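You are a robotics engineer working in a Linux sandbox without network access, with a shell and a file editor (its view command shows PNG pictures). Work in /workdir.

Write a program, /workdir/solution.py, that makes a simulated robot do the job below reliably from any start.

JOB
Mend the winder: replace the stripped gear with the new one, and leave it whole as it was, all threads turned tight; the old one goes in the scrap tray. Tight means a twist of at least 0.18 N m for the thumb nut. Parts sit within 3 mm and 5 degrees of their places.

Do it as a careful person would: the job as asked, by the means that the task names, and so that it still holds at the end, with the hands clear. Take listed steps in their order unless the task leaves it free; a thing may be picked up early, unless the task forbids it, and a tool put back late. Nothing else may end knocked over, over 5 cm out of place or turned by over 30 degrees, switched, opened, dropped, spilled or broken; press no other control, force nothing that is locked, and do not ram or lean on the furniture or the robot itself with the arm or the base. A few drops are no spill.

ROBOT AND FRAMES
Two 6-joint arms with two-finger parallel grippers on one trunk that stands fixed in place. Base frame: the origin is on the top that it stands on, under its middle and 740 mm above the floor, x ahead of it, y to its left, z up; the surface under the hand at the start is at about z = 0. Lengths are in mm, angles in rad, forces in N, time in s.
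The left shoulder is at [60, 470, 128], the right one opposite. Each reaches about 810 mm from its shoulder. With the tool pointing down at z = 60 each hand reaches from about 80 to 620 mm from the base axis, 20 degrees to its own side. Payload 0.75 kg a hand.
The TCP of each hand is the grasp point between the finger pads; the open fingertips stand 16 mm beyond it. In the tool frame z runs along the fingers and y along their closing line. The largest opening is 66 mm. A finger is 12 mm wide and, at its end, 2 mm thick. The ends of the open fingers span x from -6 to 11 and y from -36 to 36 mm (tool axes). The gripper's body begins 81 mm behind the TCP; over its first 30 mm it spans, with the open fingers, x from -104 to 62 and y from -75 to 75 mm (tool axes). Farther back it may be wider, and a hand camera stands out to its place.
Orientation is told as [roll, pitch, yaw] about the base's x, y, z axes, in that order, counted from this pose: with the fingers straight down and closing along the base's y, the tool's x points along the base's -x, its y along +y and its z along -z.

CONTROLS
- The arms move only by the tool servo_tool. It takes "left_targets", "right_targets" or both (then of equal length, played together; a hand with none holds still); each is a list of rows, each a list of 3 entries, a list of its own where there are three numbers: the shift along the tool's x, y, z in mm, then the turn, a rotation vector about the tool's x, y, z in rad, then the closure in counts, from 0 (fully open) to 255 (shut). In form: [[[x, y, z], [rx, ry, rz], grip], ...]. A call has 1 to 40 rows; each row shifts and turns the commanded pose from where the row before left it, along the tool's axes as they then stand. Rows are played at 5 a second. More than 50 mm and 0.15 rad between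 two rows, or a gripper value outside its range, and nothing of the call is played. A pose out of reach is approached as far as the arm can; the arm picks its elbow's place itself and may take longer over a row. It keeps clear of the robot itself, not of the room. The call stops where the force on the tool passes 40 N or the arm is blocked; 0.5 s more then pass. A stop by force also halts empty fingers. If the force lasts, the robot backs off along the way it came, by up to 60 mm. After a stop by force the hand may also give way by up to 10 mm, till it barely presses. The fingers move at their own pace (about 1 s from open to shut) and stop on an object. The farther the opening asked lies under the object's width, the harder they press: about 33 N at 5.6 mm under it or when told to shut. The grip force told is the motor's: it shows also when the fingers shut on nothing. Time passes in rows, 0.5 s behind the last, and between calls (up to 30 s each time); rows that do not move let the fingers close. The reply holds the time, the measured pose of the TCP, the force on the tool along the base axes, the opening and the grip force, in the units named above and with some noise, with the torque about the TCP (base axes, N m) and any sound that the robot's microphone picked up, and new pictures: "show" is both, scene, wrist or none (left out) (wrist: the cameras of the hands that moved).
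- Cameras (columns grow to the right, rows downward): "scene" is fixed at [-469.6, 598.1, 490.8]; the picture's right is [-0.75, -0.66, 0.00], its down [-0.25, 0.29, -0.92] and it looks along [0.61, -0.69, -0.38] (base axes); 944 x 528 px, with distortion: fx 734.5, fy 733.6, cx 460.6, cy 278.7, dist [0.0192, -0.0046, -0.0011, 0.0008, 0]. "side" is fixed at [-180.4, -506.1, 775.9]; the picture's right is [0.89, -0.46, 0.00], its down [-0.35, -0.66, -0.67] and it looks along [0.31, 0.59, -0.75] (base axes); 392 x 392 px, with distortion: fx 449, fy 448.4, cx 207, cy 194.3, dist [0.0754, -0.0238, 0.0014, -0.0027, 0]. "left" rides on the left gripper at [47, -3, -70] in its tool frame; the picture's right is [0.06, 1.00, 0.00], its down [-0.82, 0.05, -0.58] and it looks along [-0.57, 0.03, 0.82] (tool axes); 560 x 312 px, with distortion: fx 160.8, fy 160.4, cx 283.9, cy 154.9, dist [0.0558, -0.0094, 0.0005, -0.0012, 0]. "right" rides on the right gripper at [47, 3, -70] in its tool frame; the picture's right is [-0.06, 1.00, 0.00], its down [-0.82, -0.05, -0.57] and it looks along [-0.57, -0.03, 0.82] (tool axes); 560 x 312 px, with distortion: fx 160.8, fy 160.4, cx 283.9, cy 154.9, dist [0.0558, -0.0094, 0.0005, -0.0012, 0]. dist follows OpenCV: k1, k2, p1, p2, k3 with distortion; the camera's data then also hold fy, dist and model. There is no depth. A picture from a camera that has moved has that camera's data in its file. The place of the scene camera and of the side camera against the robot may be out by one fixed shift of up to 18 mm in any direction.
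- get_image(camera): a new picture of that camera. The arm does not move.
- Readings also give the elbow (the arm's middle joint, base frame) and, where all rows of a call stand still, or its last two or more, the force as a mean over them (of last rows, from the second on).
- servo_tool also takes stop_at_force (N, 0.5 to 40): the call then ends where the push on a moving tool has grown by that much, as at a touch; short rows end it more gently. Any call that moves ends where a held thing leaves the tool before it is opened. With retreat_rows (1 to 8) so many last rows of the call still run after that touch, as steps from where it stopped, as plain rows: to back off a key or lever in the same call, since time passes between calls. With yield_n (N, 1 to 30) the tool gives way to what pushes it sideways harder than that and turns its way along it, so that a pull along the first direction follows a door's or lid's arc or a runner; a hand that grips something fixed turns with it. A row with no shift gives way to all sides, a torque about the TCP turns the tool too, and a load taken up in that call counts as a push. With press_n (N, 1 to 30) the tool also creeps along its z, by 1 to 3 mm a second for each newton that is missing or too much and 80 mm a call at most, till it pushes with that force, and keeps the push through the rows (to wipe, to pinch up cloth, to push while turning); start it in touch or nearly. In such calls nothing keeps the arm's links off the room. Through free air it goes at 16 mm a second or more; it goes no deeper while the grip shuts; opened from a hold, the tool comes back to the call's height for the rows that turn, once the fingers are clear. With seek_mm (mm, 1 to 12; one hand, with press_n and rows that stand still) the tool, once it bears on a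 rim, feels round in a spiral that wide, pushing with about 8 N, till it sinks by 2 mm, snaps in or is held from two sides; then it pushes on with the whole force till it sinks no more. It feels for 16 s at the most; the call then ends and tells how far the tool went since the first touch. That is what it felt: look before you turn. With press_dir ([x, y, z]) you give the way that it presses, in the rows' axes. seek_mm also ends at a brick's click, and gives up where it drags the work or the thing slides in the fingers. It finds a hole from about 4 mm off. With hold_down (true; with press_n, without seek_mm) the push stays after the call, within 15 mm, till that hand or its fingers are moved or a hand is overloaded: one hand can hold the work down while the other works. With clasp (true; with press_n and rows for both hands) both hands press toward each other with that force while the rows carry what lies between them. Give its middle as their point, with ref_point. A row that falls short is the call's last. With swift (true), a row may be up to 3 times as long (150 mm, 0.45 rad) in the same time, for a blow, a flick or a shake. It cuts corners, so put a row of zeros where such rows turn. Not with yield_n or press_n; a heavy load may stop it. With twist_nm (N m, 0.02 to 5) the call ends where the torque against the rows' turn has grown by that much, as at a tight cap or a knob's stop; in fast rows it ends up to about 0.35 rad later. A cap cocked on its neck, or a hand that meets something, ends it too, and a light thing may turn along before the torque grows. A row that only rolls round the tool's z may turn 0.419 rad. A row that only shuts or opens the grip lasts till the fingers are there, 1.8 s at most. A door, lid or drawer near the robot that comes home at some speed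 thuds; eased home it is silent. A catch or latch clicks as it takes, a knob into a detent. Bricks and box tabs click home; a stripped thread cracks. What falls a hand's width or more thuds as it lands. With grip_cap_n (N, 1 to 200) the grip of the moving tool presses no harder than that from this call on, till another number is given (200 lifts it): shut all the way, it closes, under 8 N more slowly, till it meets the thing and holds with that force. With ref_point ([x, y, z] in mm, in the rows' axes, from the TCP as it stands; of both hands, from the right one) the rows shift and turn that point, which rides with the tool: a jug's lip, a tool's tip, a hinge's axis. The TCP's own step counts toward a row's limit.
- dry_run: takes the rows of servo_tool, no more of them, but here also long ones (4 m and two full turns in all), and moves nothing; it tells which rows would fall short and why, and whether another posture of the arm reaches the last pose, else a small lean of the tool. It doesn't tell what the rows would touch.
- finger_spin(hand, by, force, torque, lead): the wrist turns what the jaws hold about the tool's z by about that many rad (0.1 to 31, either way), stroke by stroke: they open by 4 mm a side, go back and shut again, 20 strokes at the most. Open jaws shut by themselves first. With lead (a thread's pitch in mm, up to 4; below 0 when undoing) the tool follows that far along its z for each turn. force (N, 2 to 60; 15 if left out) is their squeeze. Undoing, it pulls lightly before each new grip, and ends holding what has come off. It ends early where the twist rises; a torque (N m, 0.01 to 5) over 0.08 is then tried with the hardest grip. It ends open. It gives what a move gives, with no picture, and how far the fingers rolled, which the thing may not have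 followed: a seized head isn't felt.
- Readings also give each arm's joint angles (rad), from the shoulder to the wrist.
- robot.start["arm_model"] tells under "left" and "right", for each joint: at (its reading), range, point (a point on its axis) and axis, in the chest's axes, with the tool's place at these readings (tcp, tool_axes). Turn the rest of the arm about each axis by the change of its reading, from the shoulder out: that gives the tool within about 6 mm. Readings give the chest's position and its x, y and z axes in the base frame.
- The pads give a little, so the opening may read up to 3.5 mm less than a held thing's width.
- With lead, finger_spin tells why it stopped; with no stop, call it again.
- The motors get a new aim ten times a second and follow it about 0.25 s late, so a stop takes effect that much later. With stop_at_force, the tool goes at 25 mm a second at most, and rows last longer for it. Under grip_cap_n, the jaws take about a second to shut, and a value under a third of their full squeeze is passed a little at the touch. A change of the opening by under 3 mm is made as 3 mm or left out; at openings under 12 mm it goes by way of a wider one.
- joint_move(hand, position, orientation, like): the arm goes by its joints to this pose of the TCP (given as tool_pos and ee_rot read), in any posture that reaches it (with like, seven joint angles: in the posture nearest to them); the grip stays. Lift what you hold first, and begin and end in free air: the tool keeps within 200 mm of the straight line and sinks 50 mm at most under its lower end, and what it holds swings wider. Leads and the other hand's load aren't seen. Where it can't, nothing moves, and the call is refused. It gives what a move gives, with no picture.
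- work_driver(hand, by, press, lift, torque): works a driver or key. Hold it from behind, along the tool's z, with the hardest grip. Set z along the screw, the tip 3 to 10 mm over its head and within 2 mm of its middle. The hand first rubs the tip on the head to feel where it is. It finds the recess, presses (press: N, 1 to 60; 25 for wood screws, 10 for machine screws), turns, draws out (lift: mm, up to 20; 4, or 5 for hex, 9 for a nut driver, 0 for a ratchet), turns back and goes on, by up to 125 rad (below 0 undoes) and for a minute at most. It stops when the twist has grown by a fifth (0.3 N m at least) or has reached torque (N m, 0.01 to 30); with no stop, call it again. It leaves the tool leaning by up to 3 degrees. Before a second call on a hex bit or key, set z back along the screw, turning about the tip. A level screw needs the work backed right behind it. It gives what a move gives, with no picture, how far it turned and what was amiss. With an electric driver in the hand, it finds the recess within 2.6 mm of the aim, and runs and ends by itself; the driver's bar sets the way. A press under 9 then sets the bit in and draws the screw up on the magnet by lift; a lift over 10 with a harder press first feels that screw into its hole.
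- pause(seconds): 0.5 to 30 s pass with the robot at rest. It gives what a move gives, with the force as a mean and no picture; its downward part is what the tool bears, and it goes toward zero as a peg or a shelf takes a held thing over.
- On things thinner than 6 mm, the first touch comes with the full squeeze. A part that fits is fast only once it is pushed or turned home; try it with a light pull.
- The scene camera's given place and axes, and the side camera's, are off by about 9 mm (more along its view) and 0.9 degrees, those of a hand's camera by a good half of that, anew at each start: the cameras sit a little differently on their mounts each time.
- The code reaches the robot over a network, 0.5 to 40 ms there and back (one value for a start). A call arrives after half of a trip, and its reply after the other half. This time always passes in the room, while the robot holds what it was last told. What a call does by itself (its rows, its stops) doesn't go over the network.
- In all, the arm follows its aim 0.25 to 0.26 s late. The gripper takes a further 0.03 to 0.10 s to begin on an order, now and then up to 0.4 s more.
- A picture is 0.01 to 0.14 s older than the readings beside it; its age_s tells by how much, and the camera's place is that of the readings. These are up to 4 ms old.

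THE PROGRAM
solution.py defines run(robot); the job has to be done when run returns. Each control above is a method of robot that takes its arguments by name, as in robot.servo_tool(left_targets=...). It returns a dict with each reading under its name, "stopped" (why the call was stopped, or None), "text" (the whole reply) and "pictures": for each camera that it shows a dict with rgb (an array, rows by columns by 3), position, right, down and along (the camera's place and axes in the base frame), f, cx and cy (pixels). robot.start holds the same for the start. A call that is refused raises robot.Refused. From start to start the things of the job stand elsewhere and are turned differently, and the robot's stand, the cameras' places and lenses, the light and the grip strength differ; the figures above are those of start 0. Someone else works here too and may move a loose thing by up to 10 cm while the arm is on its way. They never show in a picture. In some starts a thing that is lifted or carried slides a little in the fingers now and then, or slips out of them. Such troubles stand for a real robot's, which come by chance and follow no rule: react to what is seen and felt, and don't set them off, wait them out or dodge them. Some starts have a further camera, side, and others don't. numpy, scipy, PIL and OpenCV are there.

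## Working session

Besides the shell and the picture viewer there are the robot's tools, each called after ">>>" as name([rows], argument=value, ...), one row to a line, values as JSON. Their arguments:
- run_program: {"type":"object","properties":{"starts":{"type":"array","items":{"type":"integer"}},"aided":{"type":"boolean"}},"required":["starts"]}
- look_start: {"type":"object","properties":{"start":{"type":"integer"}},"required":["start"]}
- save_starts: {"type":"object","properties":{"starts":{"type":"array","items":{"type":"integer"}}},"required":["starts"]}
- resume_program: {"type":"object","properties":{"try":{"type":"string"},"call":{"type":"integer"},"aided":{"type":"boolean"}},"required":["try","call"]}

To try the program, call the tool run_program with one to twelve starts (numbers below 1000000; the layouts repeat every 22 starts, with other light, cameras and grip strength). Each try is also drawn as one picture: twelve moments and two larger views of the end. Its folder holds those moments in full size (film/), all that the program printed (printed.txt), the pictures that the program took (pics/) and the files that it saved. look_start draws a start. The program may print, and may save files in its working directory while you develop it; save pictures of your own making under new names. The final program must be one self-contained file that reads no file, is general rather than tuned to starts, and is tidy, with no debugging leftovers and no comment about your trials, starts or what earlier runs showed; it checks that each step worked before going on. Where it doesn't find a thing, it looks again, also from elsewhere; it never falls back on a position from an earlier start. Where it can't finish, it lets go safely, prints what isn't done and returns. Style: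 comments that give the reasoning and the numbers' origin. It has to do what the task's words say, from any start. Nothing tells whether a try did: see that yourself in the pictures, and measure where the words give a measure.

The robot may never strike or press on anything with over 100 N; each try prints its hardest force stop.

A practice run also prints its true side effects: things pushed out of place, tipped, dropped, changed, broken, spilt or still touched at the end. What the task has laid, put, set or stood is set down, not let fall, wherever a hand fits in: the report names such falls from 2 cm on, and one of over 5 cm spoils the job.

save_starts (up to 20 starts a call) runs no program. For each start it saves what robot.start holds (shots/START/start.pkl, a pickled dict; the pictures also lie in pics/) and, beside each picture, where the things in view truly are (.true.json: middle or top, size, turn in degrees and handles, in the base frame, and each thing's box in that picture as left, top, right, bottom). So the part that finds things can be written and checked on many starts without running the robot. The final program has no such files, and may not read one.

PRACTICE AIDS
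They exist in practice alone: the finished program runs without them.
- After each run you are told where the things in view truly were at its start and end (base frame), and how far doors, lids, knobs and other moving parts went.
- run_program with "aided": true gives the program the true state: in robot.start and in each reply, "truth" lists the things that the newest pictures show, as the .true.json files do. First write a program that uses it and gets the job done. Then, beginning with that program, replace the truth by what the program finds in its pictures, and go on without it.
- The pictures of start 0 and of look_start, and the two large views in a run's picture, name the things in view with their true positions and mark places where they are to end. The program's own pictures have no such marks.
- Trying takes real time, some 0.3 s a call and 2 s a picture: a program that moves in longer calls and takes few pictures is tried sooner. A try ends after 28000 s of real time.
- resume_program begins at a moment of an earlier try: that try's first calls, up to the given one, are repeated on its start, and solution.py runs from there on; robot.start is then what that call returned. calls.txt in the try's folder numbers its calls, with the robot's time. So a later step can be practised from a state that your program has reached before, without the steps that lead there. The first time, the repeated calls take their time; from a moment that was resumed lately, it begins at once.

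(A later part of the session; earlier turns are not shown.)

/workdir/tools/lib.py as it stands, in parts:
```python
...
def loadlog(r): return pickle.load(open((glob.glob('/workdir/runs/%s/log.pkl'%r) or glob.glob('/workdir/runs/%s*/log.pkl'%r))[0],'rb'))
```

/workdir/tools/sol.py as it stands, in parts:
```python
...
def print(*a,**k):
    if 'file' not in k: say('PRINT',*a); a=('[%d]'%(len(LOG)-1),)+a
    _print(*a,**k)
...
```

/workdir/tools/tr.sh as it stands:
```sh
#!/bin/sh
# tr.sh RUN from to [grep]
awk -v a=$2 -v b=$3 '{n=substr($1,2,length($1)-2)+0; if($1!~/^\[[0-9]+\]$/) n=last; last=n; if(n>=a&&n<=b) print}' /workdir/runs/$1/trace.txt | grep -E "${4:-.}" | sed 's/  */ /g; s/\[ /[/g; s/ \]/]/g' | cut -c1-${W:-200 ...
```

>>> run_program(starts=[13,15,19,1,28,29,21,3], aided=true)

```text
start 13: the program ran to its end; ended at 83 s after 26 calls; force stops 0; side effects: none; picture: runs/024_start13/film.png
truly, at the start (base frame, mm): drive gear middle [135.0, 60.0, 47.0], turned -90.0 degrees; cone gear middle [135.0, -45.0, 44.0], turned -90.0 degrees; new gear middle [239.0, -108.0, 11.0], turned -31.0 degrees; gear cover middle [135.0, 15.0, 37.0], turned -90.0 degrees; thumb nut middle [135.0, 0.0, 65.0], turned -90.0 degrees; crank middle [135.0, 81.0, 88.0], turned -90.0 degrees; yarn cone middle [135.0, -45.0, 99.0], turned -90.0 degrees; winder scrap top [130.0, 290.0, 4.0], turned -90.0 degrees; leaflet middle [344.0, 176.0, 133.0], turned -95.0 degrees; scrap tray middle [130.0, 290.0, 11.0], turned -90.0 degrees; yarn cake middle [500.0, -400.0, 30.0], turned 180.0 degrees
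truly, at the end (base frame, mm): drive gear middle [135.0, 60.0, 47.0], turned -90.0 degrees; cone gear middle [135.0, -45.0, 44.0], turned -90.0 degrees; new gear middle [12.0, -122.0, 11.0], turned -36.0 degrees; gear cover middle [135.0, 15.0, 37.0], turned -90.0 degrees; thumb nut middle [135.0, 0.0, 65.0], turned -90.0 degrees; crank middle [135.0, 81.0, 88.0], turned -90.0 degrees; yarn cone middle [135.0, -45.0, 99.0], turned -90.0 degrees; winder scrap top [130.0, 290.0, 4.0], turned -90.0 degrees; yarn cake middle [465.0, -505.0, 30.0], turned 180.0 degrees; yarn cake middle [500.0, -400.0, 30.0], turned 180.0 degrees; leaflet middle [344.0, 176.0, 133.0], turned -95.0 degrees; yarn cake middle [500.0, -610.0, 30.0], turned 180.0 degrees; scrap tray middle [130.0, 290.0, 11.0], turned -90.0 degrees
[26] Stopped, as there is no free place for the new gear. Not done: bringing the new gear within reach; taking the yarn cone off; taking the crank off; taking the thumb nut off; taking the cover off; putting the stripped gear in the tray; fitting the new gear; fitting the cover; screwing the thumb nut tight; fitting the crank; fitting the yarn cone; taking the hands away.

start 15: the program ran to its end; ended at 597 s after 316 calls; force stops 0; side effects: none; picture: runs/024_start15/film.png
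truly, at the start (base frame, mm): drive gear middle [285.0, 210.0, 47.0], turned -90.0 degrees; cone gear middle [285.0, 105.0, 44.0], turned -90.0 degrees; new gear middle [125.0, 14.0, 11.0], turned -83.0 degrees; gear cover middle [285.0, 165.0, 37.0], turned -90.0 degrees; thumb nut middle [285.0, 150.0, 65.0], turned -90.0 degrees; crank middle [285.0, 231.0, 88.0], turned -90.0 degrees; yarn cone middle [285.0, 105.0, 99.0], turned -90.0 degrees; winder scrap top [280.0, 440.0, 4.0], turned -90.0 degrees; scrap tray middle [280.0, 440.0, 11.0], turned -90.0 degrees; leaflet middle [508.0, 288.0, 133.0], turned -83.0 degrees; yarn cake middle [615.0, -355.0, 30.0], turned -180.0 degrees
truly, at the end (base frame, mm): drive gear middle [285.0, 210.0, 47.0], turned -90.0 degrees; cone gear middle [285.0, 105.0, 44.0], turned -91.0 degrees; new gear middle [285.0, 150.0, 29.0], turned -1.0 degrees; gear cover middle [285.0, 164.0, 37.0], turned -90.0 degrees; thumb nut middle [285.0, 150.0, 65.0], turned 138.0 degrees; crank middle [285.0, 231.0, 88.0], turned -92.0 degrees; yarn cone middle [285.0, 105.0, 99.0], turned -90.0 degrees; stripped gear middle [284.0, 441.0, 15.0], turned -161.0 degrees; winder scrap top [280.0, 440.0, 4.0], turned -90.0 degrees; scrap tray middle [280.0, 440.0, 11.0], turned -90.0 degrees; leaflet middle [508.0, 288.0, 133.0], turned -83.0 degrees; yarn cake middle [615.0, -355.0, 30.0], turned -180.0 degrees; yarn cake middle [650.0, -460.0, 30.0], turned -180.0 degrees
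[192] While screwing the thumb nut tight: the thumb nut has not caught the thread.
[316] The winder is mended.

start 19: the program ran to its end; ended at 656 s after 307 calls; force stops 0; side effects: none; picture: runs/024_start19/film.png
truly, at the start (base frame, mm): drive gear middle [285.0, 210.0, 47.0], turned -90.0 degrees; cone gear middle [285.0, 105.0, 44.0], turned -90.0 degrees; new gear middle [234.0, -78.0, 11.0], turned -16.0 degrees; gear cover middle [285.0, 165.0, 37.0], turned -90.0 degrees; thumb nut middle [285.0, 150.0, 65.0], turned -90.0 degrees; crank middle [285.0, 231.0, 88.0], turned -90.0 degrees; yarn cone middle [285.0, 105.0, 99.0], turned -90.0 degrees; winder scrap top [280.0, 440.0, 4.0], turned -90.0 degrees; scrap tray middle [280.0, 440.0, 11.0], turned -90.0 degrees; leaflet middle [509.0, 368.0, 133.0], turned -104.0 degrees; yarn cake middle [615.0, -355.0, 30.0], turned -180.0 degrees
truly, at the end (base frame, mm): drive gear middle [285.0, 210.0, 47.0], turned -91.0 degrees; cone gear middle [285.0, 105.0, 44.0], turned -90.0 degrees; new gear middle [285.0, 150.0, 29.0], turned 53.0 degrees; gear cover middle [284.0, 165.0, 37.0], turned -90.0 degrees; thumb nut middle [285.0, 150.0, 65.0], turned -38.0 degrees; crank middle [285.0, 231.0, 88.0], turned -90.0 degrees; yarn cone middle [285.0, 105.0, 99.0], turned -90.0 degrees; stripped gear middle [287.0, 441.0, 15.0], turned -161.0 degrees; winder scrap top [280.0, 440.0, 4.0], turned -90.0 degrees; scrap tray middle [280.0, 440.0, 11.0], turned -90.0 degrees; leaflet middle [509.0, 368.0, 133.0], turned -104.0 degrees; yarn cake middle [615.0, -355.0, 30.0], turned -180.0 degrees
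[185] While screwing the thumb nut tight: the thumb nut slipped out of the fingers.
[307] The winder is mended.

start 1: the program ran to its end; ended at 560 s after 300 calls; force stops 0; side effects: none; picture: runs/024_start1/film.png
truly, at the start (base frame, mm): drive gear middle [285.0, 160.0, 47.0], turned -90.0 degrees; cone gear middle [285.0, 55.0, 44.0], turned -90.0 degrees; new gear middle [131.0, -38.0, 11.0], turned 25.0 degrees; gear cover middle [285.0, 115.0, 37.0], turned -90.0 degrees; thumb nut middle [285.0, 100.0, 65.0], turned -90.0 degrees; crank middle [285.0, 181.0, 88.0], turned -90.0 degrees; yarn cone middle [285.0, 55.0, 99.0], turned -90.0 degrees; winder scrap top [280.0, 390.0, 4.0], turned -90.0 degrees; scrap tray middle [280.0, 390.0, 11.0], turned -90.0 degrees; leaflet middle [546.0, 288.0, 133.0], turned -95.0 degrees; yarn cake middle [615.0, -405.0, 30.0], turned -180.0 degrees
truly, at the end (base frame, mm): drive gear middle [285.0, 160.0, 47.0], turned -90.0 degrees; cone gear middle [285.0, 55.0, 44.0], turned -89.0 degrees; new gear middle [285.0, 100.0, 29.0], turned 108.0 degrees; gear cover middle [285.0, 114.0, 37.0], turned -90.0 degrees; thumb nut middle [285.0, 100.0, 65.0], turned -153.0 degrees; crank middle [285.0, 182.0, 88.0], turned -90.0 degrees; yarn cone middle [285.0, 55.0, 99.0], turned -90.0 degrees; stripped gear middle [286.0, 391.0, 15.0], turned -162.0 degrees; winder scrap top [280.0, 390.0, 4.0], turned -90.0 degrees; scrap tray middle [280.0, 390.0, 11.0], turned -90.0 degrees; leaflet middle [546.0, 288.0, 133.0], turned -95.0 degrees; yarn cake middle [615.0, -405.0, 30.0], turned -180.0 degrees
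[300] The winder is mended.

start 28: the program ran to its end; ended at 551 s after 321 calls; force stops 0; side effects: none; picture: runs/024_start28/film.png
truly, at the start (base frame, mm): drive gear middle [235.0, 210.0, 47.0], turned -90.0 degrees; cone gear middle [235.0, 105.0, 44.0], turned -90.0 degrees; new gear middle [194.0, -73.0, 11.0], turned -177.0 degrees; gear cover middle [235.0, 165.0, 37.0], turned -90.0 degrees; thumb nut middle [235.0, 150.0, 65.0], turned -90.0 degrees; crank middle [235.0, 231.0, 88.0], turned -90.0 degrees; yarn cone middle [235.0, 105.0, 99.0], turned -90.0 degrees; winder scrap top [230.0, 440.0, 4.0], turned -90.0 degrees; leaflet middle [531.0, 248.0, 133.0], turned -83.0 degrees; scrap tray middle [230.0, 440.0, 11.0], turned -90.0 degrees; yarn cake middle [565.0, -355.0, 30.0], turned -180.0 degrees; yarn cake middle [600.0, -460.0, 30.0], turned -180.0 degrees
truly, at the end (base frame, mm): drive gear middle [235.0, 210.0, 47.0], turned -91.0 degrees; cone gear middle [235.0, 105.0, 44.0], turned -92.0 degrees; new gear middle [235.0, 150.0, 29.0], turned -108.0 degrees; gear cover middle [235.0, 164.0, 37.0], turned -90.0 degrees; thumb nut middle [235.0, 150.0, 65.0], turned -45.0 degrees; crank middle [234.0, 231.0, 88.0], turned -89.0 degrees; yarn cone middle [235.0, 105.0, 99.0], turned -90.0 degrees; stripped gear middle [232.0, 440.0, 15.0], turned -144.0 degrees; winder scrap top [230.0, 440.0, 4.0], turned -90.0 degrees; scrap tray middle [230.0, 440.0, 11.0], turned -90.0 degrees; leaflet middle [531.0, 248.0, 133.0], turned -83.0 degrees; yarn cake middle [565.0, -355.0, 30.0], turned -180.0 degrees; yarn cake middle [600.0, -460.0, 30.0], turned -180.0 degrees
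[16] While bringing the new gear within reach: the new gear has moved.
[321] The winder is mended.

start 29: the program ran to its end; ended at 600 s after 341 calls; force stops 0; side effects: none; picture: runs/024_start29/film.png
truly, at the start (base frame, mm): drive gear middle [285.0, 260.0, 47.0], turned -90.0 degrees; cone gear middle [285.0, 155.0, 44.0], turned -90.0 degrees; new gear middle [294.0, -12.0, 11.0], turned -66.0 degrees; gear cover middle [285.0, 215.0, 37.0], turned -90.0 degrees; thumb nut middle [285.0, 200.0, 65.0], turned -90.0 degrees; crank middle [285.0, 281.0, 88.0], turned -90.0 degrees; yarn cone middle [285.0, 155.0, 99.0], turned -90.0 degrees; winder scrap top [280.0, 490.0, 4.0], turned -90.0 degrees; scrap tray middle [280.0, 490.0, 11.0], turned -90.0 degrees; leaflet middle [573.0, 222.0, 133.0], turned -79.0 degrees
truly, at the end (base frame, mm): drive gear middle [285.0, 260.0, 47.0], turned -96.0 degrees; cone gear middle [285.0, 155.0, 44.0], turned -90.0 degrees; new gear middle [285.0, 200.0, 29.0], turned -36.0 degrees; gear cover middle [286.0, 214.0, 37.0], turned -90.0 degrees; thumb nut middle [285.0, 200.0, 65.0], turned -64.0 degrees; crank middle [284.0, 281.0, 88.0], turned -90.0 degrees; yarn cone middle [285.0, 155.0, 99.0], turned -90.0 degrees; stripped gear middle [285.0, 524.0, 15.0], turned -65.0 degrees; winder scrap top [282.0, 522.0, 4.0], turned -85.0 degrees; scrap tray middle [282.0, 522.0, 11.0], turned -85.0 degrees; leaflet middle [573.0, 222.0, 133.0], turned -79.0 degrees
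[119] While putting the stripped gear in the tray: the stripped gear does not lie in the tray.
[341] The winder is mended.

start 21: the program ran to its end; ended at 544 s after 303 calls; force stops 0; side effects: none; picture: runs/024_start21/film.png
truly, at the start (base frame, mm): drive gear middle [235.0, 160.0, 47.0], turned -90.0 degrees; cone gear middle [235.0, 55.0, 44.0], turned -90.0 degrees; new gear middle [96.0, 66.0, 11.0], turned -100.0 degrees; gear cover middle [235.0, 115.0, 37.0], turned -90.0 degrees; thumb nut middle [235.0, 100.0, 65.0], turned -90.0 degrees; crank middle [235.0, 181.0, 88.0], turned -90.0 degrees; yarn cone middle [235.0, 55.0, 99.0], turned -90.0 degrees; winder scrap top [230.0, 390.0, 4.0], turned -90.0 degrees; scrap tray middle [230.0, 390.0, 11.0], turned -90.0 degrees; leaflet middle [461.0, 153.0, 133.0], turned -100.0 degrees; yarn cake middle [565.0, -405.0, 30.0], turned -180.0 degrees; yarn cake middle [600.0, -510.0, 30.0], turned -180.0 degrees
truly, at the end (base frame, mm): drive gear middle [235.0, 160.0, 47.0], turned -90.0 degrees; cone gear middle [235.0, 55.0, 44.0], turned -86.0 degrees; new gear middle [235.0, 100.0, 29.0], turned -18.0 degrees; gear cover middle [236.0, 114.0, 37.0], turned -90.0 degrees; thumb nut middle [235.0, 100.0, 65.0], turned -60.0 degrees; crank middle [235.0, 181.0, 88.0], turned -90.0 degrees; yarn cone middle [235.0, 55.0, 99.0], turned -90.0 degrees; stripped gear middle [230.0, 391.0, 15.0], turned -145.0 degrees; winder scrap top [230.0, 390.0, 4.0], turned -90.0 degrees; scrap tray middle [230.0, 390.0, 11.0], turned -90.0 degrees; yarn cake middle [565.0, -405.0, 30.0], turned -180.0 degrees; leaflet middle [461.0, 153.0, 133.0], turned -100.0 degrees;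 yarn cake middle [600.0, -510.0, 30.0], turned -180.0 degrees
[303] The winder is mended.

start 3: the program ran to its end; ended at 642 s after 345 calls; force stops 0; side effects: none; picture: runs/024_start3/film.png
truly, at the start (base frame, mm): drive gear middle [235.0, 160.0, 47.0], turned -90.0 degrees; cone gear middle [235.0, 55.0, 44.0], turned -90.0 degrees; new gear middle [130.0, -173.0, 11.0], turned 71.0 degrees; gear cover middle [235.0, 115.0, 37.0], turned -90.0 degrees; thumb nut middle [235.0, 100.0, 65.0], turned -90.0 degrees; crank middle [235.0, 181.0, 88.0], turned -90.0 degrees; yarn cone middle [235.0, 55.0, 99.0], turned -90.0 degrees; winder scrap top [230.0, 390.0, 4.0], turned -90.0 degrees; leaflet middle [422.0, 244.0, 133.0], turned -88.0 degrees; scrap tray middle [230.0, 390.0, 11.0], turned -90.0 degrees; yarn cake middle [565.0, -405.0, 30.0], turned -180.0 degrees; yarn cake middle [600.0, -510.0, 30.0], turned -180.0 degrees
truly, at the end (base frame, mm): drive gear middle [235.0, 160.0, 47.0], turned -92.0 degrees; cone gear middle [235.0, 55.0, 44.0], turned -90.0 degrees; new gear middle [235.0, 100.0, 29.0], turned 72.0 degrees; gear cover middle [234.0, 115.0, 37.0], turned -90.0 degrees; thumb nut middle [235.0, 100.0, 65.0], turned -88.0 degrees; crank middle [234.0, 182.0, 88.0], turned -89.0 degrees; yarn cone middle [235.0, 55.0, 99.0], turned -90.0 degrees; stripped gear middle [232.0, 391.0, 15.0], turned -161.0 degrees; winder scrap top [230.0, 390.0, 4.0], turned -90.0 degrees; scrap tray middle [230.0, 390.0, 11.0], turned -90.0 degrees; leaflet middle [422.0, 244.0, 133.0], turned -88.0 degrees; yarn cake middle [565.0, -405.0, 30.0], turned -180.0 degrees; yarn cake middle [600.0, -510.0, 30.0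], turned -180.0 degrees
[345] The winder is mended.
```

```bash
cd /workdir/tools; W=220 ./tr.sh 024_start13 0 27
```

```text
[0] mount [45.73 -2.77 -69.15]
[0] mount [43.18 4.37 -65.33]
[0] ===== finding the winder and the parts t=0
[1] sync hand [342.2 -93. 257.5] yaw 0.00 w 65.9 F [1. 0.7 3.7] Tz 0.00
[2] move 1 miss [-0.3 -0.5 1.2] hand [299.6 -470.5 321.2] yaw 0.01 w 65.9 F [0.5 1.4 -7.5] Tz -0.04
[3] sync hand [299.5 189.6 260.6] yaw -0.00 w 65.9 F [-2.4 3. 0.3] Tz 0.00
[4] move 1 miss [-0.9 -0.3 0.4] hand [159.1 99.7 320.4] yaw 0.00 w 65.9 F [-3.8 16.6 -14.4] Tz -0.07
[4] find winder [('0.81', [125.0, 2.0, 0.0], 0), ('0.81', [123.0, 2.0, 0.0], 0), ('0.81', [126.0, 1.0, 0.0], 0), ('0.47', [123.0, 27.0, 0.0], 0)]
[4] find winder [('0.81', [-1.0, -0.0, 0.0], 0), ('0.81', [0.0, -1.0, 0.0], 0), ('0.80', [1.0, -1.0, 0.0], 0), ('0.53', [-18.0, -6.0, 0.0], 0)]
[4] fix l True 0.85/632 hand [26. 95.7 319.6] yaw -0.01 moved [-10.8 -0.7 -0.8] 2.3deg
[4] find leaflet [('0.55', [111.0, 186.0, 0.0], 62), ('0.55', [115.0, 187.0, 0.0], 62), ('0.55', [114.0, 187.0, 0.0], 62), ('0.49', [96.0, 180.0, 0.0], 62)]
[4] track leaflet True 0.81/339 0.80/339 0.81/339 [112.5 185.4 1.6] yaw -5.5 tilt 61.6 | TRUE [209. 176. 133.] yaw -5 tilt 0 z [0.0, 265.0]
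[4] find scrap tray [('0.95', [-6.0, 293.0, 0.0], 0), ('0.95', [-6.0, 293.0, 0.0], 0), ('0.95', [-6.0, 293.0, 0.0], 0), ('0.95', [-6.0, 293.0, 0.0], 0)]
[4] track scrap tray True 0.78/140 0.80/140 0.76/140 0.76/140 [-5. 291.6 3.] yaw -178.6 tilt 3.2 | TRUE [-5. 290. 11.] yaw 0 tilt 0 z [0.0, 22.0]
[4] find new gear [('0.85', [106.0, -112.0, 0.0], 0), ('0.80', [103.0, -102.0, 24.0], 143), ('0.80', [103.0, -105.0, 22.0], 180), ('0.77', [103.0, -101.0, 24.0], 143)]
[4] track new gear True 0.84/171 0.61/114 0.93/114 0.68/114 [100.1 -102. 21.5] yaw -175.4 tilt 179.3 | TRUE [104. -108. 11.] yaw 59 tilt 0 z [0.0, 22.0]
[5] move 1 miss [-1. -1.6 0.7] hand [-21.8 8.4 250.7] yaw -0.03 w 65.9 F [-0.3 4.3 1.1] Tz -0.03
[5] fix l True 0.77/801 hand [-20. 7.6 250.5] yaw -0.03 moved [1.8 -0.8 -0.2] 0.2deg
[6] move 1 miss [0.4 -0.2 -0.2] hand [-11.5 -2.4 199.8] yaw 0.78 w 65.9 F [-0.7 -5.7 7.9] Tz -0.05
[6] fix l True 0.79/658 hand [-12.3 -2.6 199.8] yaw 0.78 moved [-0.8 -0.3 -0.] 0.4deg
[7] move 1 miss [1.5 0.2 -0.] hand [-9.8 22. 200.] yaw -0.82 w 65.9 F [3. -17.5 4.] Tz 0.06
[7] fix l True 0.82/679 hand [-10.4 21.3 199.3] yaw -0.82 moved [-0.6 -0.8 -0.7] 0.2deg
[8] move 1 miss [-0.1 0.4 -1.1] hand [162.5 464.6 318.9] yaw -0.01 w 65.9 F [-9.3 -1.2 -11.6] Tz 0.08
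[9] move 1 miss [-0.4 -1.1 1.3] hand [-21.2 8.6 251.3] yaw -0.01 w 65.9 F [-1. -22.8 -12.] Tz 0.03
[9] find winder [('0.91', [14.0, -19.0, 0.0], 0), ('0.89', [13.0, -19.0, 0.0], 0), ('0.89', [17.0, -20.0, 0.0], 0), ('0.49', [15.0, 44.0, 0.0], 0)]
[9] fix r True 0.85/758 hand [-38.2 20.4 249.] yaw -0.01 moved [-17. 11.8 -2.3] 2.0deg
[10] move 1 miss [-0.8 -0.2 2.] hand [-12.5 -2.5 202.] yaw 0.79 w 65.9 F [3.3 22.5 6.5] Tz -0.03
[10] fix r True 0.82/694 hand [-13.1 -1.6 201.6] yaw 0.79 moved [-0.6 0.9 -0.4] 0.3deg
[11] move 1 miss [-0.6 -0.9 1.] hand [-12.2 20.7 201.] yaw -0.80 w 65.9 F [-2.9 -23. -9.5] Tz 0.05
[11] fix r True 0.84/616 hand [-12.5 20.6 200.6] yaw -0.80 moved [-0.3 -0. -0.4] 0.2deg
[11] ===== bringing the new gear within reach t=38
[12] move 2 miss [-0.1 -0.1 -1.3] hand [141.4 -126.6 60.9] yaw -0.53 w 65.9 F [3. 2.4 5.] Tz 0.23
[12] fix r True 0.84/126 hand [142.6 -123.9 62.7] yaw -0.53 moved [1.1 2.7 1.8] 0.7deg
[12] find new gear [('0.76', [100.0, -107.0, 0.0], 0), ('0.73', [105.0, -110.0, 22.0], 180), ('0.71', [106.0, -114.0, 24.0], 143), ('0.70', [111.0, -107.0, 24.0], 143)]
[12] track new gear True 0.41/114 0.89/170 0.88/114 0.35/114 0.41/114 [101. -107.9 0.1] yaw -174.9 tilt 0.4 | TRUE [104. -108. 11.] yaw 59 tilt 0 z [0.0, 22.0]
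[13] move 1 miss [0.1 0. 0.1] hand [102.9 -108.8 83.7] yaw -0.70 w 65.9 F [-5.8 -11.8 -2.6] Tz -0.01
[13] fix r True 0.80/32 hand [104.1 -109. 83.9] yaw -0.70 moved [1.2 -0.2 0.2] 0.1deg
[13] track new gear True 0.93/169 [104.3 -107.9 0.3] yaw -175.0 tilt 0.4 | TRUE [104. -108. 11.] yaw 59 tilt 0 z [0.0, 22.0]
[14] move 1 miss [-0.7 -0.3 -0.8] hand [104.7 -109.5 46.] yaw -0.70 w 65.9 F [1. 3.4 5.9] Tz -0.04
[14] fix r True 0.84/27 hand [105.4 -109.7 45.9] yaw -0.70 moved [0.6 -0.2 -0.1] 0.0deg
[14] track new gear True 0.88/169 [104.4 -107.8 0.2] yaw -175.0 tilt 0.1 | TRUE [104. -108. 11.] yaw 59 tilt 0 z [0.0, 22.0]
[14] settle 0.5 hand [105.4 -109.7 45.9] yaw -0.70 w 65.9 F [1. 3.4 5.9] Tz -0.04
[15] move 1 miss [-0. 0.3 -0.7] hand [105.9 -108.8 28.1] yaw -0.70 w 65.9 F [1.1 3. 5.5] Tz 0.01
[15] fix r True 0.86/25 hand [106. -108.9 28.] yaw -0.70 moved [0.1 -0. -0.1] 0.0deg
[15] track new gear True 0.91/169 [104.6 -107.8 0.1] yaw -175.0 tilt 0.3 | TRUE [104. -108. 11.] yaw 59 tilt 0 z [0.0, 22.0]
[15] settle 0.6 hand [106. -108.9 28.] yaw -0.70 w 65.9 F [1.1 3. 5.5] Tz 0.01
[16] fingers 0 gf 32.7 hand [105.4 -109.6 26.4] yaw -0.70 w 20.5 F [0.3 1.1 5.9] Tz 0.02
[17] move 1 miss [0.6 0.7 0.6] hand [106. -108.9 43.] yaw -0.70 w 20.5 F [-0.6 -1.6 -9.4] Tz 0.03 load [104.6 -107.8 16.7]
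[17] fix r True 0.80/27 hand [105.9 -109. 43.] yaw -0.70 moved [-0.1 -0.1 -0.] 0.0deg
[17] grasp new gear 0.92 in hand [1.9 -0.1 26.2] lean [0.1 -0.] w 20.5 load [104.3 -107.8 16.8] yaw -174.5 tilt 0.1 | TRUE [104. -108. 28.] yaw 59 tilt 0 z [17.0, 38.0]
[17] spot cover [-140. 166.6 0.] yaw -0.0 tilt 0.0
[18] sync hand [105.8 -109.1 42.6] yaw -0.70 w 20.5 F [1.2 2.8 5.5] Tz 0.00 load [104.3 -107.9 16.4]
[19] move 1 miss [0.2 0.3 0.] hand [106. -108.8 52.6] yaw -0.70 w 20.5 F [-0.4 -1.3 -8.1] Tz 0.02 load [104.4 -107.7 26.4]
[19] fix r True 0.97/28 hand [105.9 -108.9 52.6] yaw -0.70 moved [-0.1 -0.2 -0.] 0.0deg
[19] grasp new gear 0.86 in hand [1.8 -0.1 26.3] lean [0.1 -0.] w 20.5 load [104.3 -108. 26.3] yaw -174.5 tilt 0.4 | TRUE [104. -108. 37.] yaw 59 tilt 0 z [26.0, 48.0]
[19] spot cover [-140. 166.6 0.] yaw -0.0 tilt 0.0
[19] spot new gear [-122.3 -123.5 0.] yaw -0.0 tilt 0.0
[20] move 3 miss [-0.6 0.3 -1.] hand [-121.5 -124.5 43.3] yaw -0.79 w 20.5 F [-1.4 2.3 6.1] Tz 0.00 load [-123. -123.4 17.]
[20] fix r True 0.53/31 hand [-122.2 -123.8 43.] yaw -0.79 moved [-0.8 0.7 -0.3] 0.0deg
[20] grasp new gear 0.88 in hand [1.8 -0.1 26.5] lean [0.1 -0.1] w 20.5 load [-123.7 -122.8 16.5] yaw -179.5 tilt 0.4 | TRUE [-124. -122. 25.] yaw 54 tilt 1 z [14.0, 37.0]
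[21] move 1 miss [-0.7 0.3 -0.9] hand [-121.6 -124.5 30.6] yaw -0.79 w 20.5 F [-1.8 3.5 5.9] Tz -0.01 load [-123. -123.3 4.1]
[22] touch 20.0 hand [-121.5 -124.6 28.5] yaw -0.79 w 20.5 F [-1.5 1.3 11.6] Tz -0.01 load [-122.9 -123.4 2.]
[23] relax hand [-121.3 -124.6 28.6] yaw -0.79 w 20.5 F [0.3 -4.7 -2.1] Tz -0.05 load [-122.7 -123.4 2.1]
[24] fingers 38 gf 0.0 hand [-121.3 -124.2 28.5] yaw -0.79 w 38.6 F [0.6 3.7 1.6] Tz 0.01
[25] move 1 miss [0. 1.1 -0.4] hand [-121.2 -123. 83.1] yaw -0.79 w 38.6 F [0.1 -0.4 -9.1] Tz 0.05
[25] fix r True 0.73/79 hand [-122.3 -122.9 82.3] yaw -0.79 moved [-1.1 0.1 -0.7] 0.2deg
[25] track new gear True 0.95/169 [-124. -122.8 1.7] yaw -179.7 tilt 0.2 | TRUE [-123. -122. 11.] yaw 54 tilt 0 z [0.0, 22.0]
[26] move 1 miss [0.5 0.4 -0.2] hand [155.3 -475.3 319.8] yaw -0.02 w 38.6 F [-9.5 1.6 -11.2] Tz -0.06
[26] PRINT Stopped, as there is no free place for the new gear. Not done: bringing the new gear within reach; taking the yarn cone off; taking the crank off; taking the thumb nut off; taking the cover off; putting the st
[26] cpu {'align': 3.3, 'find_mount': 0.8, '__init__': 0.8, 'sync': 0.0, 'choose_route': 3.6, 'move': 0.7, 'find': 2.1, 'fix': 2.4, 'align_thing': 2.5, 'fit': 2.4, 'locate': 3.5, 'choose_viewpoint': 0.2, 'attempt': 5.2, 
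[26] band [[[-0.001, 0.002], [-0.036, -0.001], [-0.014, 0.002], [-0.001, 0.002], [-0.003, 0.004], [-0.004, 0.006]], [[-0.002, 0.002], [-0.036, -0.001], [-0.016, 0.003], [-0.003, 0.0], [-0.004, 0.005], [-0.003, 0.006]]]
```

```bash
cd /workdir/tools; cat lib.py | head -40; python3 - <<'E'
from lib import *
import numpy as np
for run in ('024_start29','024_start21','024_start3','024_start28'):
    L=loadlog(run); last={}
    print(run)
    for i,e in enumerate(L):
        for t in e['out'].get('truth',[]):
            if t['name'] in('drive gear','cone gear'):
                y=round(t['yaw'])
                if last.get(t['name'])!=y: print('  ',i,t['name'],y); last[t['name']]=y
E
grep -E "=====|PRINT" ../runs/024_start29/trace.txt
```

```text
import sys,glob,pickle,numpy as np
exec(''.join(open(f).read() for f in sorted(glob.glob('/workdir/src/*.py'))))
np.set_printoptions(precision=2, suppress=True, linewidth=200)
def loadlog(r): return pickle.load(open((glob.glob('/workdir/runs/%s/log.pkl'%r) or glob.glob('/workdir/runs/%s*/log.pkl'%r))[0],'rb'))
024_start29
   0 drive gear -90
   0 cone gear -90
   19 cone gear -92
   32 drive gear -89
   287 drive gear -90
   301 drive gear -96
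   303 drive gear -97
   305 drive gear -96
   316 cone gear -90
024_start21
   0 drive gear -90
   0 cone gear -90
   17 cone gear -87
   286 cone gear -86
024_start3
   0 drive gear -90
   0 cone gear -90
   202 drive gear -91
   293 drive gear -92
   323 cone gear -91
   325 cone gear -90
024_start28
   0 drive gear -90
   0 cone gear -90
   24 cone gear -91
   282 drive gear -91
   297 cone gear -90
   300 cone gear -92
[0] ===== finding the winder and the parts t=0
[13] ===== bringing the new gear within reach t=45
[13] ===== taking the yarn cone off t=45
[27] ===== taking the crank off t=77
[40] ===== taking the thumb nut off t=103
[91] ===== taking the cover off t=211
[104] ===== putting the stripped gear in the tray t=238
[119] PRINT While putting the stripped gear in the tray: the stripped gear does not lie in the tray.
[136] ===== fitting the new gear t=296
[172] ===== fitting the cover t=350
[202] ===== screwing the thumb nut tight t=388
[271] ===== fitting the crank t=509
[306] ===== fitting the yarn cone t=549
[340] ===== taking the hands away t=597
[341] PRINT The winder is mended.
```

```bash
cd /workdir/tools; W=230 ./tr.sh 024_start29 279 306 | grep -v " fix "
```

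```text
[279] move 2 miss [1. 1.2 0.6] hand [1.7 63.2 114.] yaw 1.31 w 22.0 F [9.9 -8.7 -1.6] Tz -0.02 load [1.2 61.2 94.6]
[279] grasp crank 0.84 in hand [2. 0.1 19.4] lean [0.4 -0.3] w 22.0 load [0.8 61.8 94.8] yaw -0.0 tilt 0.1 | TRUE [2. 83. 118.] yaw 0 tilt 0 z [95.0, 142.0]
[280] move 1 miss [-0. -0.8 0.1] hand [0.6 61.3 99.4] yaw 1.31 w 22.0 F [1.9 -0.9 6.] Tz -0.02 load [-0. 59.2 80.1]
[280] grasp crank 0.85 in hand [2.1 0.1 19.4] lean [0.3 -0.4] w 22.0 load [-0.1 59.2 80.2] yaw 0.2 tilt 0.2 | TRUE [1. 80. 103.] yaw 0 tilt 1 z [80.0, 127.0]
[285] settle 1.1 hand [1.5 62.3 100.] yaw 1.31 w 22.0 F [-3.7 3. -0.5] Tz 0.00 load [1.1 59.9 80.7]
[286] dip 7.7 hand [1.5 62.9 91.7] yaw 1.31 w 22.0 F [-2.8 3.3 2.5] Tz 0.00 load [0.7 60.8 72.3]
[290] touch 16.3 hand [1.4 62.3 84.7] yaw 1.31 w 22.0 F [-1.1 0.3 13.1] Tz 0.02 load [0.6 60.2 65.4]
[291] bear 8.0 hand [1.3 62.3 84.6] yaw 1.32 w 22.0 F [-3.7 4.8 13.9] Tz -0.01 load [0.5 60.2 65.3]
[292] bear 10.5 hand [1.3 62.4 84.6] yaw 1.32 w 22.0 F [-2.5 2.1 17.4] Tz 0.04 load [0.5 60.3 65.3]
[293] bear 13.0 hand [1.2 62.4 84.5] yaw 1.32 w 22.0 F [0.8 -1.6 20.6] Tz 0.04 load [0.4 60.3 65.2]
[294] bear 15.5 hand [1.1 62.4 84.5] yaw 1.32 w 22.0 F [-1.8 0.2 21.3] Tz 0.03 load [0.3 60.3 65.2]
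[295] bear 18.0 hand [1. 62.4 84.4] yaw 1.32 w 22.0 F [-3.5 2. 23.8] Tz 0.03 load [0.2 60.2 65.1]
[296] bear 20.5 hand [0.9 62.5 84.3] yaw 1.32 w 22.0 F [-0.2 -1. 26.6] Tz 0.00 load [0.1 60.3 65.]
[297] bear 23.0 hand [0.6 62.5 83.9] yaw 1.32 w 21.9 F [-1. 0.9 28.9] Tz -0.02 load [-0.2 60.3 64.6]
[298] bear 25.5 hand [0.4 62.6 83.7] yaw 1.32 w 21.9 F [-3.3 2.6 28.3] Tz -0.05 load [-0.5 60.5 64.4]
[299] > heard: snap
[299] bear 28.0 hand [0.3 62.7 82.5] yaw 1.33 w 21.5 F [0.5 -1.3 29.5] Tz 0.04 load [-0.7 60.6 63.2]
[300] grasp crank 0.87 in hand [2.1 0.1 17.5] lean [0.3 -0.6] w 21.5 load [-0.6 60.4 64.8] yaw 7.6 tilt 1.4 | TRUE [-2. 81. 88.] yaw 7 tilt 1 z [64.0, 112.0]
[301] roll -0.13 True hand [0.5 63.1 81.7] yaw 1.21 w 21.5 F [-0.3 -1.5 30.5] Tz 0.25 load [-0.5 61. 64.2]
[302] grasp crank 0.86 in hand [2.1 0. 17.4] lean [0.3 -0.6] w 21.5 load [-0.8 61. 64.2] yaw 1.4 tilt 1.4 | TRUE [0. 82. 88.] yaw 1 tilt 1 z [64.0, 111.0]
[303] roll -0.02 True hand [0.3 63.1 81.5] yaw 1.19 w 21.5 F [-2.5 1.6 29.9] Tz 0.26 load [-0.8 61. 64.1]
[304] relax hand [0.6 63. 81.5] yaw 1.19 w 21.5 F [-3. -0.5 -4.8] Tz -0.07 load [-0.5 60.9 64.2]
[305] fingers 39.8 gf 0.0 hand [1.2 63.8 81.2] yaw 1.19 w 39.3 F [-1.4 1.9 -2.8] Tz -0.02
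[306] move 1 miss [2.3 0.6 0.5] hand [4.2 64.8 136.7] yaw 1.20 w 39.3 F [0.5 -0.8 -8.3] Tz -0.03
[306] track crank True 0.84/148 [-0.8 60.2 64.3] yaw 0.2 tilt 0.8 | TRUE [-1. 81. 88.] yaw 0 tilt 0 z [64.0, 111.0]
[306] ===== fitting the yarn cone t=549
```

```bash
cd /workdir/tools; W=230 ./tr.sh 024_start29 111 136 | grep -v " fix "; echo; W=230 ./tr.sh 024_start15 180 215 | grep -v " fix "
```

```text
[111] move 1 miss [0.2 0.3 0.7] hand [1.6 291.4 51.] yaw -0.01 w 19.8 F [1. 1.4 7.1] Tz 0.04 load [0.2 291.4 22.3]
[111] grasp stripped gear 0.77 in hand [2.3 -0.1 27.7] lean [-0.3 0.2] w 19.8 load [-0.3 291.3 23.4] yaw -72.1 tilt 0.2 | TRUE [-1. 289. 34.] yaw -72 tilt 0 z [23.0, 45.0]
[112] move 1 miss [1.5 0.1 -0.2] hand [3.5 291.2 36.1] yaw -0.00 w 19.8 F [-0.5 1.1 7.8] Tz 0.01 load [1.5 291.2 8.4]
[115] touch 20.0 hand [4. 291.3 31.9] yaw -0.01 w 19.8 F [0.9 0.1 26.] Tz 0.00 load [2. 291.3 4.2]
[116] relax hand [4.3 291.2 32.1] yaw -0.01 w 19.6 F [-0.8 -1.1 -2.6] Tz 0.05 load [2.4 291.3 4.5]
[117] fingers 38 gf 0.1 hand [4.7 291.4 32.] yaw -0.01 w 37.6 F [-1.3 -0.3 1.] Tz 0.01
[118] move 1 miss [0.8 0. -0.1] hand [4.6 291.1 86.9] yaw -0.01 w 37.6 F [1.5 -1. -10.] Tz 0.00
[118] track stripped gear True 0.89/169 [2.6 291. 4.3] yaw -69.6 tilt 0.1 | TRUE [1. 289. 15.] yaw -70 tilt 0 z [4.0, 26.0]
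[119] find scrap tray [('0.79', [-3.0, 323.0, 0.0], 0), ('0.79', [-3.0, 323.0, 0.0], 0), ('0.72', [6.0, 335.0, 0.0], 0), ('0.72', [6.0, 335.0, 0.0], 0)]
[119] track scrap tray True 0.39/120 0.73/129 0.83/88 0.68/112 0.67/112 [-2.7 327.2 1.9] yaw -175.3 tilt 2.6 | TRUE [-3. 322. 11.] yaw 5 tilt 0 z [0.0, 22.0]
[119] PRINT While putting the stripped gear in the tray: the stripped gear does not lie in the tray.
[120] sync hand [4.8 291. 87.6] yaw -0.01 w 37.6 F [1.5 -0.4 4.] Tz -0.04
[121] move 1 miss [-0.5 -0.3 -0.5] hand [4.3 290.7 142.1] yaw -0.01 w 37.6 F [1.8 0.6 -8.7] Tz 0.01
[122] move 1 miss [-0.6 -0.4 -0.4] hand [2.1 288.5 87.3] yaw -1.47 w 37.6 F [0. 1.5 6.2] Tz 0.06
[122] track stripped gear True 0.91/147 [1.6 290.7 5.] yaw -69.6 tilt 0.2 | TRUE [1. 289. 15.] yaw -70 tilt 0 z [4.0, 26.0]
[123] move 1 miss [-0.9 -0.3 -0.2] hand [1. 288.4 51.4] yaw -1.48 w 37.6 F [0.8 -1.8 7.4] Tz 0.02
[123] track stripped gear True 0.84/133 [1.6 290.9 5.2] yaw -69.8 tilt 0.2 | TRUE [1. 289. 15.] yaw -70 tilt 0 z [4.0, 26.0]
[123] settle 0.8 hand [0.8 288.6 51.4] yaw -1.48 w 37.6 F [0.8 -1.8 7.4] Tz 0.02
[124] move 1 miss [-0.5 0.3 -1.1] hand [1.4 289.3 32.6] yaw -1.48 w 37.6 F [1.3 2. 6.7] Tz 0.07
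[124] find stripped gear [('0.89', [1.0, 294.0, 30.0], 143), ('0.87', [0.0, 293.0, 30.0], 143), ('0.87', [1.0, 293.0, 30.0], 143), ('0.87', [2.0, 294.0, 30.0], 143)]
[124] track stripped gear True 0.72/120 0.51/86 0.46/87 0.41/86 0.47/91 0.73/119 [1.5 291.2 4.8] yaw -69.6 tilt 0.2 | TRUE [1. 289. 15.] yaw -70 tilt 0 z [4.0, 26.0]
[124] settle 0.7 hand [1.2 289.3 32.6] yaw -1.48 w 37.6 F [1.3 2. 6.7] Tz 0.07
[125] fingers 0 gf 32.3 hand [0.7 289.1 32.1] yaw -1.48 w 20.1 F [-1.7 0.8 5.] Tz 0.06
[126] move 1 miss [0.1 -0.1 -0.7] hand [0.9 289. 47.4] yaw -1.48 w 20.1 F [0.6 0.2 -11.] Tz -0.08 load [0.5 291. 20.1]
[126] grasp stripped gear 0.79 in hand [2.7 0. 28.2] lean [-4.4 -0.1] w 20.1 load [0.7 291.7 19.3] yaw -69.6 tilt 4.6 | TRUE [1. 289. 30.] yaw -69 tilt 0 z [19.0, 41.0]
[127] move 2 miss [-1.1 -0.1 -0.3] hand [-3.6 328.4 103.9] yaw 0.14 w 19.9 F [9.7 1.9 -0.1] Tz -0.02 load [-3.8 327.2 75.6]
[127] grasp stripped gear 0.79 in hand [1.9 0. 28.] lean [-1.5 -0.] w 19.9 load [-3.6 327.7 75.3] yaw 23.1 tilt 4.0 | TRUE [-4. 325. 85.] yaw 23 tilt 5 z [72.0, 99.0]
[127] track scrap tray True 0.83/113 [-1.6 325.5 -0.1] yaw -175.2 tilt 1.1 | TRUE [-3. 322. 11.] yaw 5 tilt 0 z [0.0, 22.0]
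[128] move 1 miss [-0.9 -0.6 0.9] hand [-1.9 325.1 50.8] yaw 0.13 w 19.9 F [1. 0.3 7.5] Tz 0.06 load [-2.5 324.9 22.8]
[128] grasp stripped gear 0.76 in hand [2. 0. 27.9] lean [-1.5 0.] w 19.9 load [-2.4 324.9 22.9] yaw 22.9 tilt 1.2 | TRUE [-2. 323. 33.] yaw 23 tilt 3 z [21.0, 45.0]
[129] move 1 miss [0.4 0.1 0.1] hand [-0.5 325.8 36.9] yaw 0.13 w 19.9 F [0.6 0.2 5.8] Tz 0.00 load [-1.2 325.6 8.9]
[132] touch 20.0 hand [0.7 326.7 31.8] yaw 0.13 w 19.8 F [0.3 0.9 18.7] Tz -0.08 load [0.2 326.6 3.8]
[133] relax hand [0.8 326.8 31.8] yaw 0.13 w 19.8 F [1.1 1.6 1.4] Tz 0.01 load [0.3 326.7 3.8]
[134] fingers 38 gf 0.1 hand [0.8 326.7 31.8] yaw 0.13 w 37.8 F [3. 0.5 -1.4] Tz -0.03
[135] move 1 miss [-0.6 0.4 0.2] hand [-2.7 326.7 86.9] yaw 0.13 w 37.8 F [1.3 1.2 -10.2] Tz 0.00
[135] track stripped gear True 0.86/170 [-0.5 326.1 4.4] yaw 25.1 tilt 0.2 | TRUE [0. 324. 15.] yaw 25 tilt 0 z [4.0, 26.0]
[136] track scrap tray True 0.74/119 [-1.9 325.3 -0.5] yaw -175.2 tilt 0.3 | TRUE [-3. 322. 11.] yaw 5 tilt 0 z [0.0, 22.0]
[136] ===== fitting the new gear t=296

[180] fingers 0 gf 32.4 hand [97.8 -7.4 17.1] yaw -2.62 w 25.9 F [4.1 -3.6 7.1] Tz 0.04
[181] move 1 miss [-0.3 -0.2 -1.] hand [97.5 -7.6 32.1] yaw -2.61 w 25.9 F [-1.5 0.9 -9.8] Tz 0.00 load [98.1 -7. 14.]
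[181] grasp thumb nut 0.97 in hand [1. 0.1 18.] lean [0. -0.1] w 25.9 load [98.7 -6.9 14.2] yaw -89.8 tilt 1.1 | TRUE [99. -7. 21.] yaw -10 tilt 0 z [15.0, 27.0]
[183] move 2 miss [-0.1 0.4 -0.1] hand [-0.3 1.4 103.9] yaw 1.73 w 25.9 F [8. -9. -2.7] Tz -0.05 load [-0.2 0.4 85.9]
[183] grasp thumb nut 0.92 in hand [1. 0. 17.9] lean [0. -0.] w 25.9 load [-0.6 0.7 86.3] yaw 159.3 tilt 0.1 | TRUE [0. 0. 93.] yaw -121 tilt 1 z [86.0, 99.0]
[184] move 1 miss [-0.7 0.1 -1.1] hand [-0.8 1.1 88.8] yaw 1.74 w 25.9 F [2.5 -2.2 6.1] Tz -0.01 load [-0.7 0.1 70.9]
[184] grasp thumb nut 0.89 in hand [0.9 0.1 18.3] lean [0. -0.1] w 25.9 load [-0.7 0.2 70.5] yaw 159.8 tilt 0.1 | TRUE [0. -1. 77.] yaw -120 tilt 1 z [71.0, 84.0]
[188] settle 0.6 hand [0.4 0.1 90.3] yaw 1.74 w 25.9 F [-1.6 3.6 -3.3] Tz 0.02 load [0.7 -0.9 72.1]
[189] dip 7.1 hand [0.3 0. 84.8] yaw 1.74 w 25.9 F [-2.2 4.8 5.3] Tz -0.01 load [0.4 -0.8 66.5]
[190] touch 8.5 hand [0.3 0. 84.7] yaw 1.74 w 25.9 F [0. 0.8 12.6] Tz 0.02 load [0.4 -0.8 66.4]
[191] roll -5.51 True hand [-1.7 -3.5 84.3] yaw 2.53 w 25.9 F [-2.3 -1.1 10.2] Tz 0.07 load [-1. -4.2 66.]
[192] move 1 miss [-0. -0.7 0.3] hand [-1.7 -4.3 92.6] yaw 2.53 w 25.9 F [1.5 -1.4 -7.7] Tz -0.02 load [-1. -4.9 74.3]
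[192] PRINT While screwing the thumb nut tight: the thumb nut has not caught the thread.
[193] sync hand [-1.4 -4.2 91.5] yaw 2.53 w 25.9 F [-0.3 -1. 3.3] Tz 0.02 load [-0.7 -4.8 73.2]
[194] move 1 miss [0.2 -0.2 1.1] hand [-1.3 -4.4 103.4] yaw 2.53 w 25.9 F [1.2 0.3 -9.6] Tz 0.00 load [-0.5 -5.1 85.1]
[194] grasp thumb nut 0.90 in hand [0.9 -0. 18.] lean [0. -0.] w 25.9 load [-0.4 -4.5 85.4] yaw -154.9 tilt 0.5 | TRUE [0. -5. 92.] yaw -75 tilt 0 z [86.0, 98.0]
[196] move 1 miss [0.6 -0.2 2.2] hand [0.4 0.6 106.2] yaw 1.74 w 25.9 F [-2.4 3.8 0.8] Tz 0.02 load [0.7 -0.1 88.2]
[196] grasp thumb nut 0.92 in hand [1. 0. 17.6] lean [-0. 0.1] w 25.9 load [0.3 -0.3 88.7] yaw 159.8 tilt 0.5 | TRUE [1. -1. 95.] yaw -120 tilt 1 z [89.0, 101.0]
[197] move 1 miss [-1.1 -0.7 0.7] hand [-1.2 0.3 90.3] yaw 1.74 w 25.9 F [0.4 -2.4 4.9] Tz 0.00 load [-1.1 -0.7 72.7]
[197] grasp thumb nut 0.90 in hand [0.9 0.1 17.7] lean [-0. 0.1] w 25.9 load [-1.1 -0.6 72.5] yaw 159.9 tilt 0.2 | TRUE [-1. -2. 79.] yaw -120 tilt 1 z [73.0, 85.0]
[198] settle 0.8 hand [-0.2 0.3 90.2] yaw 1.74 w 25.9 F [3.7 -4.9 0.] Tz 0.01 load [-0.1 -0.7 72.5]
[199] dip 7.5 hand [-0.5 1.2 84.1] yaw 1.74 w 25.0 F [-2.5 4.8 0.4] Tz -0.06 load [-0.5 0.5 66.4]
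[201] touch 8.4 hand [-0.2 1. 82.8] yaw 1.74 w 25.0 F [-0.1 1.5 16.8] Tz 0.00 load [-0.2 0.3 65.1]
[202] roll -5.51 True hand [-0.9 0.3 81.6] yaw 2.53 w 25.0 F [-2.8 5. 6.4] Tz 0.00 load [-0.2 -0.1 63.9]
[203] move 1 miss [-0.5 0.5 -6.7] hand [-1.4 0.8 82.9] yaw 2.52 w 25.0 F [1.8 -1.5 -25.2] Tz -0.02 load [-0.8 0.5 65.2]
[204] relax hand [-1.4 0.7 82.8] yaw 2.52 w 25.0 F [1.3 0.2 -6.2] Tz -0.03 load [-0.8 0.4 65.1]
[205] fingers 40.4 gf 0.0 hand [-1.6 0.6 82.9] yaw 2.52 w 40.6 F [-0.3 0.1 -3.7] Tz -0.02
[206] roll 5.50 True hand [-1.2 2. 82.9] yaw 1.72 w 40.6 F [2.8 -2.4 -1.2] Tz -0.01
[206] track thumb nut True 0.89/75 [-0.4 0. 65.5] yaw 0.0 tilt 2.4 | TRUE [0. 0. 71.] yaw -88 tilt 0 z [65.0, 77.0]
[210] settle 1.5 hand [-0.3 -0.2 86.8] yaw 1.72 w 40.6 F [-1.8 3.6 3.5] Tz -0.01
[211] fingers 0 gf 33.4 hand [-0.4 0.2 85.2] yaw 1.72 w 25.6 F [-5.3 10.8 -0.1] Tz -0.01
[212] roll -0.15 True hand [-0.4 0.3 85.2] yaw 1.58 w 25.6 F [-5. 6.8 3.6] Tz 0.08
[213] roll -4.95 True hand [-0.7 -0.3 84.5] yaw 2.91 w 25.3 F [0.1 -0.1 3.1] Tz 0.02
[214] fingers 40.4 gf 0.1 hand [-0.5 -0.2 84.5] yaw 2.91 w 40.3 F [0.1 0.6 -1.5] Tz 0.02
[215] roll 5.10 True hand [-0.4 -0. 84.1] yaw 1.70 w 40.3 F [-2. 1.8 1.3] Tz -0.08
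[215] track thumb nut True 0.89/76 [-0.3 -0. 64.5] yaw 0.0 tilt 2.4 | TRUE [0. 0. 70.] yaw -22 tilt 0 z [64.0, 76.0]
[215] settle 0.8 hand [-0.2 0. 84.2] yaw 1.70 w 40.3 F [-2. 1.8 1.3] Tz -0.08
```

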